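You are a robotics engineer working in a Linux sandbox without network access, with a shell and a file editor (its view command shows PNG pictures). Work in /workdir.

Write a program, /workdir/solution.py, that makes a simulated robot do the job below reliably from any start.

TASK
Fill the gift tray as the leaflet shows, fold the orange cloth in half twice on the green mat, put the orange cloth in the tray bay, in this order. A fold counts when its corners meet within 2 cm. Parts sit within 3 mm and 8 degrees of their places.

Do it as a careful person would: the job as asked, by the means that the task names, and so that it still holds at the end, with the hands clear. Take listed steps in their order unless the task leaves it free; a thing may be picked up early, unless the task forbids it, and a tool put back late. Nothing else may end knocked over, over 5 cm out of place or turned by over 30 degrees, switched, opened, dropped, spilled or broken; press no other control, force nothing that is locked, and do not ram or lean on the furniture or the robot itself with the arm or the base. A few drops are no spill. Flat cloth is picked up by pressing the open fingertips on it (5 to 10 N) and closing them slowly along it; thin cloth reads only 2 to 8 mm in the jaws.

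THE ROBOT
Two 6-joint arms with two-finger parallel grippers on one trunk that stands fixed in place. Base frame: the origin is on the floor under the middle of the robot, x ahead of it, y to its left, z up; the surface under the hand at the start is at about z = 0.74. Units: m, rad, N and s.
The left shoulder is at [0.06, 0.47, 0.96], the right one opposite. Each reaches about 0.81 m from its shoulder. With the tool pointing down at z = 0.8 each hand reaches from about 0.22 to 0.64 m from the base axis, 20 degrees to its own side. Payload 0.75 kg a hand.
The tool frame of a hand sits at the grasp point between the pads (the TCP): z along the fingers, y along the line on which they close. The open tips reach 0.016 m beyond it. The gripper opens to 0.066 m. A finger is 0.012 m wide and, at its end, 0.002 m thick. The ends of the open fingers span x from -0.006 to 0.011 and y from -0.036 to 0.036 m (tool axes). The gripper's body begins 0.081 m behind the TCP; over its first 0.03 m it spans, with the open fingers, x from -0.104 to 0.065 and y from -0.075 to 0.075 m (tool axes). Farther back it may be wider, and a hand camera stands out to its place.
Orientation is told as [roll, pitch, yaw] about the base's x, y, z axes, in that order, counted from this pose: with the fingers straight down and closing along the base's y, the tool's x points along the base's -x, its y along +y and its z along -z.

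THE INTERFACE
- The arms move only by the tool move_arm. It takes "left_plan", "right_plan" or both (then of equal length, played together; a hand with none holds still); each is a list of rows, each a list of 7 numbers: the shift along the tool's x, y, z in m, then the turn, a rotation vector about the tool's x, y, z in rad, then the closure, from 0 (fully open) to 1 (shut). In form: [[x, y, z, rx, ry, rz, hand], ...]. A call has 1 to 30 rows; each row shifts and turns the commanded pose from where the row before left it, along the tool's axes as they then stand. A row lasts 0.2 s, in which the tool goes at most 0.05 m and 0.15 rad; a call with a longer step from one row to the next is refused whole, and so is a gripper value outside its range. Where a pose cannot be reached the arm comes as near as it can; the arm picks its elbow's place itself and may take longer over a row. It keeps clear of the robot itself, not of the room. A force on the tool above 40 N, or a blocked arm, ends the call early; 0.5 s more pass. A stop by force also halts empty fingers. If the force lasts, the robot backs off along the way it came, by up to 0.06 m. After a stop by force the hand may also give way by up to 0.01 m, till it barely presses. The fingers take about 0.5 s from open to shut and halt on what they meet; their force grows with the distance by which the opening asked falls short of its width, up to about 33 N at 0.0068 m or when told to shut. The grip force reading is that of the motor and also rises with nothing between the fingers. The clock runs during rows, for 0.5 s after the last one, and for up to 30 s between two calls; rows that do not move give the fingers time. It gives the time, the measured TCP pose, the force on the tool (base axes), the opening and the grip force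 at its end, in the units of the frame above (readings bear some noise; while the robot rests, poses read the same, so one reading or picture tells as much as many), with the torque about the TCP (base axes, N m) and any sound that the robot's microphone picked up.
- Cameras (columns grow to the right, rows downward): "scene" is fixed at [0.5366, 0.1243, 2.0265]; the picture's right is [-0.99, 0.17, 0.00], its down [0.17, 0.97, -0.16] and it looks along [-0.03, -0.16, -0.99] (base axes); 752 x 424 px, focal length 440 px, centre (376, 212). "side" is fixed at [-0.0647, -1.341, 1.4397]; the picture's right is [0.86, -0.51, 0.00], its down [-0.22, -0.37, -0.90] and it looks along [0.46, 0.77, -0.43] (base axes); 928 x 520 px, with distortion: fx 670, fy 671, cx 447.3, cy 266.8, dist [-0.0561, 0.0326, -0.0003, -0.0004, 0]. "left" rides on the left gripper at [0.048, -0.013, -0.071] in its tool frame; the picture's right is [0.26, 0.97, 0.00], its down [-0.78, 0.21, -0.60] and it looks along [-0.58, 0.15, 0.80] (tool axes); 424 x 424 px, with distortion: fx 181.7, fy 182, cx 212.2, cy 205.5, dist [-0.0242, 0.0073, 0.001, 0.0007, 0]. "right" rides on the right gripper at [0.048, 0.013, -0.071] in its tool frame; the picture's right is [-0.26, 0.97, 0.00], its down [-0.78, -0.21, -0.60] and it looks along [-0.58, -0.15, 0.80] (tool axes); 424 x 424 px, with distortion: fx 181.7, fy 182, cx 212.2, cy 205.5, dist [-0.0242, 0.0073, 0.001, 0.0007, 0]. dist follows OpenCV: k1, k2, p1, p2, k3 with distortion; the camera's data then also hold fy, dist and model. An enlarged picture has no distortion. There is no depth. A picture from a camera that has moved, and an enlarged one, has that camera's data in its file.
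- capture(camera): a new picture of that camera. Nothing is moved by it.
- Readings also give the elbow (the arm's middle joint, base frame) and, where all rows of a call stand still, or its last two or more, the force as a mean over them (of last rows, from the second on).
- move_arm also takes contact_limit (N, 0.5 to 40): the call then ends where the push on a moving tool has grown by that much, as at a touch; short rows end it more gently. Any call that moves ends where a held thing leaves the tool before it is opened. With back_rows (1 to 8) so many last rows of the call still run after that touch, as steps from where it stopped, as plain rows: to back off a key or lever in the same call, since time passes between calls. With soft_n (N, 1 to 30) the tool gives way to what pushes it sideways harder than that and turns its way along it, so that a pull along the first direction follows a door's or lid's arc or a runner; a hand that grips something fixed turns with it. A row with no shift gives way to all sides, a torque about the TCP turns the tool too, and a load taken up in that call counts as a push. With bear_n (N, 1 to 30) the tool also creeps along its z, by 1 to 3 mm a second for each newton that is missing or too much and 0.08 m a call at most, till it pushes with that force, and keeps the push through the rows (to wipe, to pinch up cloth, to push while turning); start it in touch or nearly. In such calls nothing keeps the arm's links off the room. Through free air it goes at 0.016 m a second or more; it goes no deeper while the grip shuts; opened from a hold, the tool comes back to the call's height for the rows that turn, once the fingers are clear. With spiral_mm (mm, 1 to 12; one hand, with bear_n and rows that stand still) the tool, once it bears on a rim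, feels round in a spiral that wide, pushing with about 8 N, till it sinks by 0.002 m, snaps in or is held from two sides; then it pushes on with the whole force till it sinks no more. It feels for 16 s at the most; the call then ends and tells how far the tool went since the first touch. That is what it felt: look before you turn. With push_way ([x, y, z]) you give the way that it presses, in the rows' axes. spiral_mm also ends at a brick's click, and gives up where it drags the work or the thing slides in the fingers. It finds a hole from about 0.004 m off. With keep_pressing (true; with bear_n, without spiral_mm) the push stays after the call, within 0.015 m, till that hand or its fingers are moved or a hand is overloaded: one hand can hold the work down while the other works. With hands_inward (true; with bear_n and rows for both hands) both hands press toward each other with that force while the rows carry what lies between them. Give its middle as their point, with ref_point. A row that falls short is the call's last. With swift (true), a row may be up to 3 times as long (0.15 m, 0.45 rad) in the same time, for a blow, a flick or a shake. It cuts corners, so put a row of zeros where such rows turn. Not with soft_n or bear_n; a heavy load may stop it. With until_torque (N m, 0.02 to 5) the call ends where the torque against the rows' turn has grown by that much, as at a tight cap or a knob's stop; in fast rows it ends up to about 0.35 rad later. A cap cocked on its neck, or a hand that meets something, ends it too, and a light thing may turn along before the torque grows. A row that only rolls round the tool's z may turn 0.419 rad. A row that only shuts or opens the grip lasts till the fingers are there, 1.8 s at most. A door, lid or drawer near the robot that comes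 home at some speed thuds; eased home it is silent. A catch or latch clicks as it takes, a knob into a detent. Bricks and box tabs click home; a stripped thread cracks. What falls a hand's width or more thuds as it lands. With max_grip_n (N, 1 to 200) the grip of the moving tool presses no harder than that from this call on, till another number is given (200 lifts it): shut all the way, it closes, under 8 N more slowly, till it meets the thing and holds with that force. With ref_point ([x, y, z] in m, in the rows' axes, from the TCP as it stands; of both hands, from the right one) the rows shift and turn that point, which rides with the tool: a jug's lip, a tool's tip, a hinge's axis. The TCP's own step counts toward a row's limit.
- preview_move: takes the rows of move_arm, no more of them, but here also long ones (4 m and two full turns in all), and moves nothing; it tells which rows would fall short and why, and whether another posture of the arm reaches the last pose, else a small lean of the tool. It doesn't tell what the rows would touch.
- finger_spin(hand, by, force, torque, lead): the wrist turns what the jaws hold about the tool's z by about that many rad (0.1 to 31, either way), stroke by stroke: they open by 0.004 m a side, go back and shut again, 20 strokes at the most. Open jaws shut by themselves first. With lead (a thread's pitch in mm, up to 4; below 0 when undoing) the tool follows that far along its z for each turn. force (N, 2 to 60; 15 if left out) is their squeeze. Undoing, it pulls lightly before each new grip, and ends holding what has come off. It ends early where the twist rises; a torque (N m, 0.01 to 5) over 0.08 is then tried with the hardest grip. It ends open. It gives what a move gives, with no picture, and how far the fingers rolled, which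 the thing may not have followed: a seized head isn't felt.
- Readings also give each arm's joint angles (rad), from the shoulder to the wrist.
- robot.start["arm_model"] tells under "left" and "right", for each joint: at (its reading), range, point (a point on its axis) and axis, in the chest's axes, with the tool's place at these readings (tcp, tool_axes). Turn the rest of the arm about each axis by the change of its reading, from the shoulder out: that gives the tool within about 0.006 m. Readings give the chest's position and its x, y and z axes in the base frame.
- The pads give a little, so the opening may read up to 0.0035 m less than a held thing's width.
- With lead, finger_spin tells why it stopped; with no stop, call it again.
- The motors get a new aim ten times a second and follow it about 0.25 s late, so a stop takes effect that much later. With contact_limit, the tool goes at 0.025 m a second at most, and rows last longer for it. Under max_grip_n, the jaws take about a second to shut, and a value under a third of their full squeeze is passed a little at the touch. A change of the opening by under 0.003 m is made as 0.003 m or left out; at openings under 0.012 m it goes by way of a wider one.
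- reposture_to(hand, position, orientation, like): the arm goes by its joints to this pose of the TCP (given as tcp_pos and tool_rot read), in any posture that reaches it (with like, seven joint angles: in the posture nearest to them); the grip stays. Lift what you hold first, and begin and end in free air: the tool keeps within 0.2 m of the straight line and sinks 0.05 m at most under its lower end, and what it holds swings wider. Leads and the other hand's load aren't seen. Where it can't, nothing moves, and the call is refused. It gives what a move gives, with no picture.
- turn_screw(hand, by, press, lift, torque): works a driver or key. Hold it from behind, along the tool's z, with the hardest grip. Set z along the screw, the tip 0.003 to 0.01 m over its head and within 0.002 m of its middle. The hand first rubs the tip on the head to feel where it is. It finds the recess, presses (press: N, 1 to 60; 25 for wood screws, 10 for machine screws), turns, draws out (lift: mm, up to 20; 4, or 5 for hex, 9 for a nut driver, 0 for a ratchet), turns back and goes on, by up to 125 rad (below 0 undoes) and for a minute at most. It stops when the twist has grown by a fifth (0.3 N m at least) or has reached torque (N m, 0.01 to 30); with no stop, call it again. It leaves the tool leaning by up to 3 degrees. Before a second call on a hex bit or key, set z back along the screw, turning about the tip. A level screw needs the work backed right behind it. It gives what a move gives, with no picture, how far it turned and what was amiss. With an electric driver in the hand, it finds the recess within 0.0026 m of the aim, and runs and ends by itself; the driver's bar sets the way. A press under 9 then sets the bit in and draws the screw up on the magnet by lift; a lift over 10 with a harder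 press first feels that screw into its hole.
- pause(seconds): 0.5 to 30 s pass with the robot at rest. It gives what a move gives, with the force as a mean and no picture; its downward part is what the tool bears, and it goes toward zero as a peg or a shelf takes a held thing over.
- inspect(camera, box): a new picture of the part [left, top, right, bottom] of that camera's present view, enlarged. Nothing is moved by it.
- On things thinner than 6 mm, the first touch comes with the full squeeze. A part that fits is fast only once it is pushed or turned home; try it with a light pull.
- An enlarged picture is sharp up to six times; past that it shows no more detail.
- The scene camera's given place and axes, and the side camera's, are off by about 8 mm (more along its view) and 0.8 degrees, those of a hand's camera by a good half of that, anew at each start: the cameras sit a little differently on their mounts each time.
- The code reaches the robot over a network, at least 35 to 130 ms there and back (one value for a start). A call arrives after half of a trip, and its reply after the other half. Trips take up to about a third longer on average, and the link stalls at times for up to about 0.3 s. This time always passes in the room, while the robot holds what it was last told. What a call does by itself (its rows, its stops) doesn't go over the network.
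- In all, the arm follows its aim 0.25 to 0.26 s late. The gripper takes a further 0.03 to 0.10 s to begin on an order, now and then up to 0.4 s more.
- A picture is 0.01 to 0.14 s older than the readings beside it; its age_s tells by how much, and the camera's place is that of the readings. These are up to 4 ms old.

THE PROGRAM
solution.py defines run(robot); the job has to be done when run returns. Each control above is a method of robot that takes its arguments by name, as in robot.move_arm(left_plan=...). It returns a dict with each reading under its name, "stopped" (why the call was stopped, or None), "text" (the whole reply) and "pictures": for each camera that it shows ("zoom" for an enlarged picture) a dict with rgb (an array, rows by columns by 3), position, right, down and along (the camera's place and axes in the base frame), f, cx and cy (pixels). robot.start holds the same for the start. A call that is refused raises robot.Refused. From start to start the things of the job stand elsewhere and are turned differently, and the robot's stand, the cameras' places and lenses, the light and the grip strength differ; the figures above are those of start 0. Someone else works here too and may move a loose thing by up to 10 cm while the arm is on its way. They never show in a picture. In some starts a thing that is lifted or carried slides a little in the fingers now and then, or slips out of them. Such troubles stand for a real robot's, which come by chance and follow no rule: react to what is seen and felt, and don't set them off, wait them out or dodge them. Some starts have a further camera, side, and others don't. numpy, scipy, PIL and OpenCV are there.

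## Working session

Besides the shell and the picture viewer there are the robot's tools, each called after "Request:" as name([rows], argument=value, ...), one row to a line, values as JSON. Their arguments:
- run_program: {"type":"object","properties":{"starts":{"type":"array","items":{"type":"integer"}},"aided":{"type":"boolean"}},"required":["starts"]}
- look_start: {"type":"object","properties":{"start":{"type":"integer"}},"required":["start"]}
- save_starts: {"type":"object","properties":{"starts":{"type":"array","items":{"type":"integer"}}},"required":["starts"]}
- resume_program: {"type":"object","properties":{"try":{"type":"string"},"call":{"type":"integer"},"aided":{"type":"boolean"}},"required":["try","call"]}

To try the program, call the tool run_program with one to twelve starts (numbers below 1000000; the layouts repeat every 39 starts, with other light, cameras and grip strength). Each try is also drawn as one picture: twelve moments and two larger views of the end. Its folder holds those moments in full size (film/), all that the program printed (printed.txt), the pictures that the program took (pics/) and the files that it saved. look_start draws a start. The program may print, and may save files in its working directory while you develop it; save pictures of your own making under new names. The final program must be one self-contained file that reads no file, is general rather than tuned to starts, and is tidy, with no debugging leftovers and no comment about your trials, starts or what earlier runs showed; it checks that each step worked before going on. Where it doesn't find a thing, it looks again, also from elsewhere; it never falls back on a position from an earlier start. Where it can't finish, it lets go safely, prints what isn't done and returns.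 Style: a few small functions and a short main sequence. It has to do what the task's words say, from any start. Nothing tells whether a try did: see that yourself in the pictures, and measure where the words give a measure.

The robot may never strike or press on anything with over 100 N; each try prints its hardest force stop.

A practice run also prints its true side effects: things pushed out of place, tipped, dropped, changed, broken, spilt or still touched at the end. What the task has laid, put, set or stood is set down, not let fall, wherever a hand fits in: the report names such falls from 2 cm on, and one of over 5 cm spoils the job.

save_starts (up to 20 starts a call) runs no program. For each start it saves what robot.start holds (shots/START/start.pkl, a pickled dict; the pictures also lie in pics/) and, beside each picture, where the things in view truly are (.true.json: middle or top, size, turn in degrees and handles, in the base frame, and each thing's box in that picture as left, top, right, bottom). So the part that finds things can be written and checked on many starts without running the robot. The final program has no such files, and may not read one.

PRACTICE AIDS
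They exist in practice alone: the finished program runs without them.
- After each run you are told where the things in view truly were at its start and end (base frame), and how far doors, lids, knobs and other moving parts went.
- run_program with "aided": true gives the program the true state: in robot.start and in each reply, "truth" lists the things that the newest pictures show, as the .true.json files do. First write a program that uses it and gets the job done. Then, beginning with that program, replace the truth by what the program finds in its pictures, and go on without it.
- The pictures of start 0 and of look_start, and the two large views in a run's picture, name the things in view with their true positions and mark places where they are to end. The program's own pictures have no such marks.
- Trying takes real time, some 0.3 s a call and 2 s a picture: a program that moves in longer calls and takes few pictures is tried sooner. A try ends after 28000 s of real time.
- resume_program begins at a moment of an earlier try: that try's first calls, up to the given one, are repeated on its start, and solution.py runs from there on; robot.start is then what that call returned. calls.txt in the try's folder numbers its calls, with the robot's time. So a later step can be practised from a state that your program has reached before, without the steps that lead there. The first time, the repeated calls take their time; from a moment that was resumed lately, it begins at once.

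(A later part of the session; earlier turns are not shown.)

Request:
run_program(starts=[4021,4062,4104,4144,4186,4228,4270,4315,4358,4403], aided=false)

```text
start 4021: the program ran to its end; ended at 405 s after 241 calls; force stops 0; side effects: none; picture: runs/174_start4021/film.png
truly, at the start (base frame, m): incense stand middle [0.59, -0.137, 0.757], turned 95.0 degrees; blue powder jar middle [0.322, -0.124, 0.765], turned 82.0 degrees; brass bell middle [0.39, -0.111, 0.779], turned -34.0 degrees; green powder jar middle [0.518, -0.048, 0.765], turned -55.0 degrees; brass candlestick middle [0.321, -0.058, 0.763], turned -177.0 degrees; white candle middle [0.411, -0.001, 0.765], turned 153.0 degrees; stubby incense stick middle [0.364, 0.001, 0.758], turned -146.0 degrees; orange cloth middle [0.451, 0.258, 0.742], its own corners [[0.299, 0.439, 0.74], [0.265, 0.111, 0.74], [0.603, 0.075, 0.74], [0.637, 0.404, 0.74]], 100% lying open; green mat top [0.547, 0.02, 0.74], turned -90.0 degrees; tray bay top [0.365, -0.285, 0.745], turned -90.0 degrees; red-lined gift tray middle [0.396, -0.285, 0.752], turned -90.0 degrees; leaflet middle [0.786, -0.18, 0.873], turned -92.0 degrees
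truly, at the end (base frame, m): incense stand middle [0.513, -0.191, 0.769], turned 20.0 degrees; blue powder jar middle [0.512, -0.233, 0.777], turned -68.0 degrees; brass bell middle [0.512, -0.282, 0.791], turned -34.0 degrees; green powder jar middle [0.513, -0.331, 0.777], turned -25.0 degrees; brass candlestick middle [0.513, -0.377, 0.775], turned -178.0 degrees; white candle middle [0.514, -0.377, 0.807], turned 151.0 degrees; stubby incense stick middle [0.513, -0.191, 0.792], turned 154.0 degrees; orange cloth middle [0.379, -0.281, 0.751], its own corners [[0.323, -0.189, 0.746], [0.315, -0.207, 0.747], [0.315, -0.2, 0.746], [0.315, -0.197, 0.745]], 21% lying open; green mat top [0.547, 0.02, 0.74], turned -90.0 degrees; tray bay top [0.365, -0.285, 0.745], turned -90.0 degrees; gold parcel middle [0.337, -0.675, 0.757], turned -85.0 degrees; wick packet middle [0.447, -0.675, 0.755], turned -93.0 degrees; teal box lid flap middle [0.412, -0.783, 0.741], turned to 0.0 degrees (shut 90.0, open 0.0); teal box left lid wing middle [0.275, -0.896, 0.741], turned to 0.0 degrees (shut 90.0, open 0.0); teal box lid middle [0.412, -0.9, 0.741], turned to 0.0 degrees (shut 90.0, open 0.0)
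truly, parts that move: teal box lid flap turns from 90 (shut) to 0 (open) degrees: 0 at the start, 0 to 0 on the way, 0 at the end; teal box left lid wing turns from 90 (shut) to 0 (open) degrees: 0 at the start, 0 to 0 on the way, 0 at the end; teal box lid turns from 90 (shut) to 0 (open) degrees: 0 at the start, 0 to 0 on the way, 0 at the end
Not done: the cloth does not lie in the bay

start 4062: the program ran to its end; ended at 565 s after 373 calls; force stops 4, the hardest at 40 N; side effects: none; picture: runs/174_start4062/film.png
truly, at the start (base frame, m): incense stand middle [0.583, -0.206, 0.757], turned 158.0 degrees; blue powder jar middle [0.515, -0.076, 0.765], turned 161.0 degrees; brass bell middle [0.507, 0.001, 0.779], turned 74.0 degrees; green powder jar middle [0.447, -0.069, 0.765], turned 55.0 degrees; brass candlestick middle [0.306, -0.057, 0.763], turned 82.0 degrees; white candle middle [0.371, -0.026, 0.765], turned 142.0 degrees; stubby incense stick middle [0.591, -0.039, 0.758], turned 166.0 degrees; orange cloth middle [0.452, 0.245, 0.742], its own corners [[0.303, 0.429, 0.74], [0.263, 0.101, 0.74], [0.601, 0.06, 0.74], [0.641, 0.388, 0.74]], 100% lying open; green mat top [0.547, 0.02, 0.74], turned -90.0 degrees; tray bay top [0.365, -0.285, 0.745], turned -90.0 degrees; red-lined gift tray middle [0.396, -0.285, 0.752], turned -90.0 degrees
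truly, at the end (base frame, m): incense stand middle [0.516, -0.191, 0.769], turned 100.0 degrees; blue powder jar middle [0.515, -0.232, 0.777], turned 169.0 degrees; brass bell middle [0.516, -0.283, 0.791], turned -45.0 degrees; green powder jar middle [0.515, -0.332, 0.777], turned 57.0 degrees; brass candlestick middle [0.515, -0.376, 0.775], turned 79.0 degrees; white candle middle [0.515, -0.376, 0.807], turned 140.0 degrees; stubby incense stick middle [0.516, -0.191, 0.792], turned 74.0 degrees; orange cloth middle [0.418, 0.127, 0.744], its own corners [[0.351, 0.216, 0.741], [0.351, 0.206, 0.741], [0.341, 0.203, 0.741], [0.343, 0.206, 0.74]], 23% lying open; green mat top [0.547, 0.02, 0.74], turned -90.0 degrees; tray bay top [0.369, -0.284, 0.745], turned -90.0 degrees; gold parcel middle [0.337, -0.675, 0.757], turned -85.0 degrees; wick packet middle [0.447, -0.675, 0.755], turned -93.0 degrees; teal box lid flap middle [0.412, -0.783, 0.741], turned to 0.0 degrees (shut 90.0, open 0.0); teal box left lid wing middle [0.275, -0.896, 0.741], turned to 0.0 degrees (shut 90.0, open 0.0); teal box lid middle [0.412, -0.9, 0.741], turned to 0.0 degrees (shut 90.0, open 0.0)
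truly, parts that move: teal box lid flap turns from 90 (shut) to 0 (open) degrees: 0 at the start, 0 to 0 on the way, 0 at the end; teal box left lid wing turns from 90 (shut) to 0 (open) degrees: 0 at the start, 0 to 0 on the way, 0 at the end; teal box lid turns from 90 (shut) to 0 (open) degrees: 0 at the start, 0 to 0 on the way, 0 at the end
Not done: the folded cloth could not be picked up

start 4104: the program ran to its end; ended at 421 s after 262 calls; force stops 0; side effects: none; picture: runs/174_start4104/film.png
truly, at the start (base frame, m): incense stand middle [0.58, -0.033, 0.757], turned -73.0 degrees; blue powder jar middle [0.407, -0.023, 0.765], turned 120.0 degrees; brass bell middle [0.573, -0.104, 0.779], turned -113.0 degrees; green powder jar middle [0.348, -0.104, 0.765], turned 22.0 degrees; brass candlestick middle [0.46, -0.109, 0.763], turned -20.0 degrees; white candle middle [0.259, -0.095, 0.765], turned 56.0 degrees; stubby incense stick middle [0.532, -0.038, 0.758], turned -101.0 degrees; orange cloth middle [0.429, 0.229, 0.742], its own corners [[0.226, 0.35, 0.74], [0.301, 0.029, 0.74], [0.633, 0.106, 0.74], [0.557, 0.428, 0.74]], 100% lying open; green mat top [0.547, 0.02, 0.74], turned -90.0 degrees; tray bay top [0.365, -0.285, 0.745], turned -90.0 degrees; red-lined gift tray middle [0.396, -0.285, 0.752], turned -90.0 degrees
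truly, at the end (base frame, m): incense stand middle [0.512, -0.191, 0.769], turned -103.0 degrees; blue powder jar middle [0.512, -0.233, 0.777], turned 120.0 degrees; brass bell middle [0.512, -0.283, 0.791], turned 126.0 degrees; green powder jar middle [0.512, -0.331, 0.777], turned 22.0 degrees; brass candlestick middle [0.511, -0.377, 0.775], turned -20.0 degrees; white candle middle [0.511, -0.376, 0.807], turned 145.0 degrees; stubby incense stick middle [0.512, -0.191, 0.792], turned 165.0 degrees; orange cloth middle [0.368, -0.279, 0.749], its own corners [[0.295, -0.2, 0.746], [0.305, -0.192, 0.745], [0.303, -0.199, 0.749], [0.31, -0.197, 0.745]], 22% lying open; green mat top [0.547, 0.02, 0.74], turned -90.0 degrees; tray bay top [0.365, -0.286, 0.745], turned -90.0 degrees; gold parcel middle [0.337, -0.675, 0.757], turned -85.0 degrees; wick packet middle [0.447, -0.675, 0.755], turned -93.0 degrees; teal box lid flap middle [0.412, -0.783, 0.741], turned to 0.0 degrees (shut 90.0, open 0.0); teal box left lid wing middle [0.275, -0.896, 0.741], turned to 0.0 degrees (shut 90.0, open 0.0); teal box lid middle [0.412, -0.9, 0.741], turned to 0.0 degrees (shut 90.0, open 0.0)
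truly, parts that move: teal box lid flap turns from 90 (shut) to 0 (open) degrees: 0 at the start, 0 to 0 on the way, 0 at the end; teal box left lid wing turns from 90 (shut) to 0 (open) degrees: 0 at the start, 0 to 0 on the way, 0 at the end; teal box lid turns from 90 (shut) to 0 (open) degrees: 0 at the start, 0 to 0 on the way, 0 at the end

start 4144: the program ran to its end; ended at 432 s after 282 calls; force stops 0; side effects: none; picture: runs/174_start4144/film.png
truly, at the start (base frame, m): incense stand middle [0.627, -0.197, 0.757], turned 24.0 degrees; blue powder jar middle [0.541, -0.144, 0.765], turned 61.0 degrees; brass bell middle [0.46, -0.102, 0.779], turned -118.0 degrees; green powder jar middle [0.437, -0.186, 0.765], turned 178.0 degrees; brass candlestick middle [0.341, -0.19, 0.763], turned -173.0 degrees; white candle middle [0.496, -0.208, 0.765], turned 152.0 degrees; stubby incense stick middle [0.576, -0.222, 0.758], turned -118.0 degrees; orange cloth middle [0.398, 0.139, 0.742], its own corners [[0.218, 0.293, 0.74], [0.238, -0.036, 0.74], [0.577, -0.017, 0.74], [0.558, 0.313, 0.74]], 100% lying open; green mat top [0.547, -0.08, 0.74], turned -90.0 degrees; tray bay top [0.365, -0.385, 0.745], turned -90.0 degrees; red-lined gift tray middle [0.396, -0.385, 0.752], turned -90.0 degrees
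truly, at the end (base frame, m): incense stand middle [0.513, -0.291, 0.769], turned -82.0 degrees; blue powder jar middle [0.512, -0.332, 0.777], turned 60.0 degrees; brass bell middle [0.512, -0.382, 0.791], turned -118.0 degrees; green powder jar middle [0.512, -0.432, 0.777], turned -167.0 degrees; brass candlestick middle [0.513, -0.477, 0.775], turned -169.0 degrees; white candle middle [0.513, -0.477, 0.807], turned 152.0 degrees; stubby incense stick middle [0.514, -0.292, 0.792], turned -119.0 degrees; orange cloth middle [0.38, -0.383, 0.749], its own corners [[0.314, -0.294, 0.746], [0.322, -0.295, 0.746], [0.326, -0.288, 0.748], [0.314, -0.303, 0.745]], 21% lying open; green mat top [0.547, -0.08, 0.74], turned -90.0 degrees; tray bay top [0.365, -0.385, 0.745], turned -90.0 degrees; gold parcel middle [0.337, -0.775, 0.757], turned -85.0 degrees; wick packet middle [0.447, -0.775, 0.755], turned -93.0 degrees; red-lined gift tray middle [0.396, -0.385, 0.752], turned -90.0 degrees; floor fan vanes middle [0.447, 0.785, 0.99], turned to 0.0 degrees (shut 0.0, open 180.0); teal box lid flap middle [0.412, -0.883, 0.741], turned to 0.0 degrees (shut 90.0, open 0.0)
truly, parts that move: floor fan vanes turns from 0 (shut) to 180 (open) degrees: 0 at the start, 0 to 0 on the way, 0 at the end; teal box lid flap turns from 90 (shut) to 0 (open) degrees: 0 at the start, 0 to 0 on the way, 0 at the end

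start 4186: the program ran to its end; ended at 399 s after 265 calls; force stops 0; side effects: none; picture: runs/174_start4186/film.png
truly, at the start (base frame, m): incense stand middle [0.277, -0.192, 0.757], turned 1.0 degrees; blue powder jar middle [0.357, -0.191, 0.765], turned 111.0 degrees; brass bell middle [0.58, -0.113, 0.779], turned 8.0 degrees; green powder jar middle [0.468, -0.143, 0.765], turned 134.0 degrees; brass candlestick middle [0.452, -0.204, 0.763], turned -104.0 degrees; white candle middle [0.334, -0.13, 0.765], turned -80.0 degrees; stubby incense stick middle [0.569, -0.223, 0.758], turned -69.0 degrees; orange cloth middle [0.431, 0.154, 0.742], its own corners [[0.245, 0.3, 0.74], [0.278, -0.028, 0.74], [0.617, 0.006, 0.74], [0.584, 0.334, 0.74]], 100% lying open; green mat top [0.547, -0.08, 0.74], turned -90.0 degrees; tray bay top [0.365, -0.385, 0.745], turned -90.0 degrees; red-lined gift tray middle [0.396, -0.385, 0.752], turned -90.0 degrees
truly, at the end (base frame, m): incense stand middle [0.513, -0.291, 0.769], turned -1.0 degrees; blue powder jar middle [0.512, -0.332, 0.777], turned 112.0 degrees; brass bell middle [0.512, -0.383, 0.791], turned -82.0 degrees; green powder jar middle [0.512, -0.431, 0.777], turned 134.0 degrees; brass candlestick middle [0.513, -0.477, 0.775], turned -104.0 degrees; white candle middle [0.513, -0.476, 0.807], turned -80.0 degrees; stubby incense stick middle [0.513, -0.292, 0.792], turned -70.0 degrees; orange cloth middle [0.38, -0.379, 0.751], its own corners [[0.33, -0.285, 0.745], [0.339, -0.289, 0.75], [0.321, -0.291, 0.753], [0.328, -0.291, 0.745]], 21% lying open; green mat top [0.547, -0.08, 0.74], turned -90.0 degrees; tray bay top [0.365, -0.385, 0.745], turned -90.0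 degrees; gold parcel middle [0.337, -0.775, 0.757], turned -85.0 degrees; wick packet middle [0.447, -0.775, 0.755], turned -93.0 degrees; floor fan vanes middle [0.447, 0.784, 0.99], turned to 0.0 degrees (shut 0.0, open 180.0); red-lined gift tray middle [0.396, -0.385, 0.752], turned -90.0 degrees; teal box lid flap middle [0.412, -0.883, 0.741], turned to 0.0 degrees (shut 90.0, open 0.0)
truly, parts that move: floor fan vanes turns from 0 (shut) to 180 (open) degrees: 0 at the start, 0 to 0 on the way, 0 at the end; teal box lid flap turns from 90 (shut) to 0 (open) degrees: 0 at the start, 0 to 0 on the way, 0 at the end

start 4228: the program ran to its end; ended at 336 s after 246 calls; force stops 0; side effects: none; picture: runs/174_start4228/film.png
truly, at the start (base frame, m): incense stand middle [0.435, 0.005, 0.757], turned 19.0 degrees; blue powder jar middle [0.38, -0.052, 0.765], turned -39.0 degrees; brass bell middle [0.481, -0.104, 0.779], turned -53.0 degrees; green powder jar middle [0.547, -0.015, 0.765], turned -46.0 degrees; brass candlestick middle [0.306, -0.022, 0.763], turned -83.0 degrees; white candle middle [0.238, -0.02, 0.765], turned 129.0 degrees; stubby incense stick middle [0.274, -0.094, 0.758], turned -152.0 degrees; orange cloth middle [0.434, 0.256, 0.742], its own corners [[0.285, 0.439, 0.74], [0.245, 0.112, 0.74], [0.583, 0.071, 0.74], [0.622, 0.399, 0.74]], 100% lying open; green mat top [0.547, 0.02, 0.74], turned -90.0 degrees; tray bay top [0.365, -0.285, 0.745], turned -90.0 degrees; red-lined gift tray middle [0.396, -0.285, 0.752], turned -90.0 degrees
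truly, at the end (base frame, m): incense stand middle [0.513, -0.191, 0.769], turned -51.0 degrees; blue powder jar middle [0.513, -0.233, 0.777], turned -39.0 degrees; brass bell middle [0.512, -0.283, 0.791], turned -53.0 degrees; green powder jar middle [0.514, -0.331, 0.777], turned -1.0 degrees; brass candlestick middle [0.513, -0.377, 0.775], turned -82.0 degrees; white candle middle [0.238, -0.02, 0.765], turned 129.0 degrees; stubby incense stick middle [0.276, -0.084, 0.746], turned 179.0 degrees; orange cloth middle [0.434, 0.256, 0.742], its own corners [[0.285, 0.439, 0.74], [0.245, 0.112, 0.74], [0.583, 0.071, 0.74], [0.622, 0.399, 0.74]], 100% lying open; green mat top [0.547, 0.02, 0.74], turned -90.0 degrees; tray bay top [0.366, -0.285, 0.745], turned -90.0 degrees; gold parcel middle [0.337, -0.675, 0.757], turned -85.0 degrees; wick packet middle [0.447, -0.675, 0.755], turned -93.0 degrees; teal box lid flap middle [0.412, -0.783, 0.741], turned to 0.0 degrees (shut 90.0, open 0.0); teal box left lid wing middle [0.275, -0.896, 0.741], turned to 0.0 degrees (shut 90.0, open 0.0); teal box lid middle [0.412, -0.9, 0.741], turned to 0.0 degrees (shut 90.0, open 0.0)
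truly, parts that move: teal box lid flap turns from 90 (shut) to 0 (open) degrees: 0 at the start, 0 to 0 on the way, 0 at the end; teal box left lid wing turns from 90 (shut) to 0 (open) degrees: 0 at the start, 0 to 0 on the way, 0 at the end; teal box lid turns from 90 (shut) to 0 (open) degrees: 0 at the start, 0 to 0 on the way, 0 at the end
Not done: the stick is not in its place

start 4270: the program ran to its end; ended at 467 s after 285 calls; force stops 4, the hardest at 40 N; side effects: none; picture: runs/174_start4270/film.png
truly, at the start (base frame, m): incense stand middle [0.342, -0.14, 0.757], turned 102.0 degrees; blue powder jar middle [0.361, -0.213, 0.765], turned 73.0 degrees; brass bell middle [0.572, -0.184, 0.779], turned 65.0 degrees; green powder jar middle [0.588, -0.286, 0.765], turned 86.0 degrees; brass candlestick middle [0.397, -0.097, 0.763], turned -49.0 degrees; white candle middle [0.499, -0.12, 0.765], turned -63.0 degrees; stubby incense stick middle [0.46, -0.157, 0.758], turned 124.0 degrees; orange cloth middle [0.402, 0.143, 0.742], its own corners [[0.211, 0.282, 0.74], [0.256, -0.044, 0.74], [0.593, 0.002, 0.74], [0.548, 0.329, 0.74]], 100% lying open; green mat top [0.547, -0.08, 0.74], turned -90.0 degrees; tray bay top [0.365, -0.385, 0.745], turned -90.0 degrees; red-lined gift tray middle [0.396, -0.385, 0.752], turned -90.0 degrees; leaflet middle [0.761, -0.159, 0.873], turned -91.0 degrees
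truly, at the end (base frame, m): incense stand middle [0.515, -0.29, 0.769], turned 101.0 degrees; blue powder jar middle [0.513, -0.332, 0.777], turned 74.0 degrees; brass bell middle [0.513, -0.382, 0.791], turned 98.0 degrees; green powder jar middle [0.512, -0.43, 0.777], turned 31.0 degrees; brass candlestick middle [0.514, -0.477, 0.775], turned -50.0 degrees; white candle middle [0.514, -0.477, 0.807], turned -98.0 degrees; stubby incense stick middle [0.515, -0.29, 0.792], turned 123.0 degrees; orange cloth middle [0.395, 0.126, 0.746], its own corners [[0.318, 0.203, 0.74], [0.317, 0.198, 0.741], [0.312, 0.203, 0.742], [0.325, 0.205, 0.74]], 23% lying open; green mat top [0.547, -0.08, 0.74], turned -90.0 degrees; tray bay top [0.367, -0.384, 0.745], turned -90.0 degrees; gold parcel middle [0.337, -0.775, 0.757], turned -85.0 degrees; wick packet middle [0.447, -0.775, 0.755], turned -93.0 degrees; floor fan vanes middle [0.447, 0.784, 0.99], turned to 0.0 degrees (shut 0.0, open 180.0); red-lined gift tray middle [0.398, -0.384, 0.752], turned -90.0 degrees; teal box lid flap middle [0.412, -0.883, 0.741], turned to 0.0 degrees (shut 90.0, open 0.0)
truly, parts that move: floor fan vanes turns from 0 (shut) to 180 (open) degrees: 0 at the start, 0 to 0 on the way, 0 at the end; teal box lid flap turns from 90 (shut) to 0 (open) degrees: 0 at the start, 0 to 0 on the way, 0 at the end
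Not done: the folded cloth could not be picked up

start 4315: the program ran to its end; ended at 413 s after 282 calls; force stops 0; side effects: none; picture: runs/174_start4315/film.png
truly, at the start (base frame, m): incense stand middle [0.475, -0.135, 0.757], turned 20.0 degrees; blue powder jar middle [0.397, -0.103, 0.765], turned 176.0 degrees; brass bell middle [0.465, -0.196, 0.779], turned -109.0 degrees; green powder jar middle [0.535, -0.096, 0.765], turned -78.0 degrees; brass candlestick middle [0.289, -0.103, 0.763], turned 17.0 degrees; white candle middle [0.305, -0.194, 0.765], turned 124.0 degrees; stubby incense stick middle [0.34, -0.106, 0.758], turned -100.0 degrees; orange cloth middle [0.396, 0.109, 0.742], its own corners [[0.211, 0.257, 0.74], [0.242, -0.071, 0.74], [0.581, -0.041, 0.74], [0.55, 0.289, 0.74]], 100% lying open; green mat top [0.547, -0.08, 0.74], turned -90.0 degrees; tray bay top [0.365, -0.385, 0.745], turned -90.0 degrees; red-lined gift tray middle [0.396, -0.385, 0.752], turned -90.0 degrees; leaflet middle [0.746, -0.224, 0.873], turned -92.0 degrees
truly, at the end (base frame, m): incense stand middle [0.513, -0.291, 0.769], turned 27.0 degrees; blue powder jar middle [0.512, -0.332, 0.777], turned 176.0 degrees; brass bell middle [0.512, -0.382, 0.791], turned -109.0 degrees; green powder jar middle [0.513, -0.431, 0.777], turned -63.0 degrees; brass candlestick middle [0.513, -0.477, 0.775], turned 16.0 degrees; white candle middle [0.513, -0.476, 0.807], turned 124.0 degrees; stubby incense stick middle [0.512, -0.291, 0.792], turned -91.0 degrees; orange cloth middle [0.379, -0.382, 0.749], its own corners [[0.314, -0.296, 0.746], [0.316, -0.296, 0.746], [0.311, -0.299, 0.747], [0.32, -0.301, 0.745]],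 21% lying open; green mat top [0.547, -0.08, 0.74], turned -90.0 degrees; tray bay top [0.365, -0.385, 0.745], turned -90.0 degrees; gold parcel middle [0.337, -0.775, 0.757], turned -85.0 degrees; wick packet middle [0.447, -0.775, 0.755], turned -93.0 degrees; red-lined gift tray middle [0.396, -0.385, 0.752], turned -90.0 degrees; floor fan vanes middle [0.447, 0.784, 0.99], turned to 0.0 degrees (shut 0.0, open 180.0); teal box lid flap middle [0.412, -0.883, 0.741], turned to 0.0 degrees (shut 90.0, open 0.0)
truly, parts that move: floor fan vanes turns from 0 (shut) to 180 (open) degrees: 0 at the start, 0 to 0 on the way, 0 at the end; teal box lid flap turns from 90 (shut) to 0 (open) degrees: 0 at the start, 0 to 0 on the way, 0 at the end

start 4358: the program ran to its end; ended at 385 s after 250 calls; force stops 0; side effects: none; picture: runs/174_start4358/film.png
truly, at the start (base frame, m): incense stand middle [0.589, -0.304, 0.757], turned 52.0 degrees; blue powder jar middle [0.352, -0.187, 0.765], turned 125.0 degrees; brass bell middle [0.457, -0.207, 0.779], turned 42.0 degrees; green powder jar middle [0.599, -0.182, 0.765], turned -13.0 degrees; brass candlestick middle [0.388, -0.115, 0.763], turned -11.0 degrees; white candle middle [0.519, -0.111, 0.765], turned 59.0 degrees; stubby incense stick middle [0.542, -0.153, 0.758], turned 24.0 degrees; orange cloth middle [0.423, 0.166, 0.742], its own corners [[0.227, 0.298, 0.74], [0.284, -0.026, 0.74], [0.619, 0.032, 0.74], [0.562, 0.357, 0.74]], 100% lying open; green mat top [0.547, -0.08, 0.74], turned -90.0 degrees; tray bay top [0.365, -0.385, 0.745], turned -90.0 degrees; red-lined gift tray middle [0.396, -0.385, 0.752], turned -90.0 degrees; leaflet middle [0.765, -0.33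, 0.873], turned -95.0 degrees
truly, at the end (base frame, m): incense stand middle [0.512, -0.291, 0.769], turned 53.0 degrees; blue powder jar middle [0.512, -0.332, 0.777], turned 124.0 degrees; brass bell middle [0.512, -0.383, 0.791], turned 42.0 degrees; green powder jar middle [0.511, -0.43, 0.777], turned 12.0 degrees; brass candlestick middle [0.512, -0.478, 0.775], turned -12.0 degrees; white candle middle [0.512, -0.477, 0.807], turned 59.0 degrees; stubby incense stick middle [0.512, -0.291, 0.792], turned 37.0 degrees; orange cloth middle [0.375, -0.375, 0.749], its own corners [[0.311, -0.287, 0.746], [0.314, -0.283, 0.746], [0.312, -0.281, 0.746], [0.313, -0.296, 0.745]], 22% lying open; green mat top [0.547, -0.08, 0.74], turned -90.0 degrees; tray bay top [0.365, -0.385, 0.745], turned -90.0 degrees; gold parcel middle [0.337, -0.775, 0.757], turned -85.0 degrees; wick packet middle [0.447, -0.775, 0.755], turned -93.0 degrees; floor fan vanes middle [0.447, 0.785, 0.99], turned to 0.0 degrees (shut 0.0, open 180.0); red-lined gift tray middle [0.396, -0.385, 0.752], turned -90.0 degrees; teal box lid flap middle [0.412, -0.883, 0.741], turned to 0.0 degrees (shut 90.0, open 0.0)
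truly, parts that move: floor fan vanes turns from 0 (shut) to 180 (open) degrees: 0 at the start, 0 to 0 on the way, 0 at the end; teal box lid flap turns from 90 (shut) to 0 (open) degrees: 0 at the start, 0 to 0 on the way, 0 at the end

start 4403: the program ran to its end; ended at 473 s after 313 calls; force stops 0; side effects: none; picture: runs/174_start4403/film.png
truly, at the start (base frame, m): incense stand middle [0.51, -0.213, 0.757], turned -70.0 degrees; blue powder jar middle [0.274, -0.192, 0.765], turned -10.0 degrees; brass bell middle [0.597, -0.267, 0.779], turned -163.0 degrees; green powder jar middle [0.403, -0.1, 0.765], turned -155.0 degrees; brass candlestick middle [0.296, -0.119, 0.763], turned -66.0 degrees; white candle middle [0.409, -0.196, 0.765], turned 29.0 degrees; stubby incense stick middle [0.552, -0.153, 0.758], turned -42.0 degrees; orange cloth middle [0.467, 0.124, 0.742], its own corners [[0.285, 0.275, 0.74], [0.31, -0.054, 0.74], [0.649, -0.029, 0.74], [0.624, 0.301, 0.74]], 100% lying open; green mat top [0.547, -0.08, 0.74], turned -90.0 degrees; tray bay top [0.365, -0.385, 0.745], turned -90.0 degrees; red-lined gift tray middle [0.396, -0.385, 0.752], turned -90.0 degrees; leaflet middle [0.748, -0.219, 0.873], turned -92.0 degrees
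truly, at the end (base frame, m): incense stand middle [0.513, -0.29, 0.769], turned -71.0 degrees; blue powder jar middle [0.514, -0.332, 0.777], turned -11.0 degrees; brass bell middle [0.512, -0.383, 0.791], turned -165.0 degrees; green powder jar middle [0.513, -0.43, 0.777], turned -155.0 degrees; brass candlestick middle [0.513, -0.477, 0.775], turned -67.0 degrees; white candle middle [0.514, -0.476, 0.807], turned 29.0 degrees; stubby incense stick middle [0.513, -0.29, 0.792], turned -39.0 degrees; orange cloth middle [0.38, -0.383, 0.749], its own corners [[0.322, -0.29, 0.746], [0.323, -0.294, 0.746], [0.324, -0.293, 0.757], [0.313, -0.298, 0.745]], 22% lying open; green mat top [0.547, -0.08, 0.74], turned -90.0 degrees; tray bay top [0.365, -0.385, 0.745], turned -90.0 degrees; gold parcel middle [0.337, -0.775, 0.757], turned -85.0 degrees; wick packet middle [0.447, -0.775, 0.755], turned -93.0 degrees; red-lined gift tray middle [0.396, -0.385, 0.752], turned -90.0 degrees; floor fan vanes middle [0.447, 0.785, 0.99], turned to 0.0 degrees (shut 0.0, open 180.0); teal box lid flap middle [0.412, -0.883, 0.741], turned to 0.0 degrees (shut 90.0, open 0.0)
truly, parts that move: floor fan vanes turns from 0 (shut) to 180 (open) degrees: 0 at the start, 0 to 0 on the way, 0 at the end; teal box lid flap turns from 90 (shut) to 0 (open) degrees: 0 at the start, 0 to 0 on the way, 0 at the end
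```

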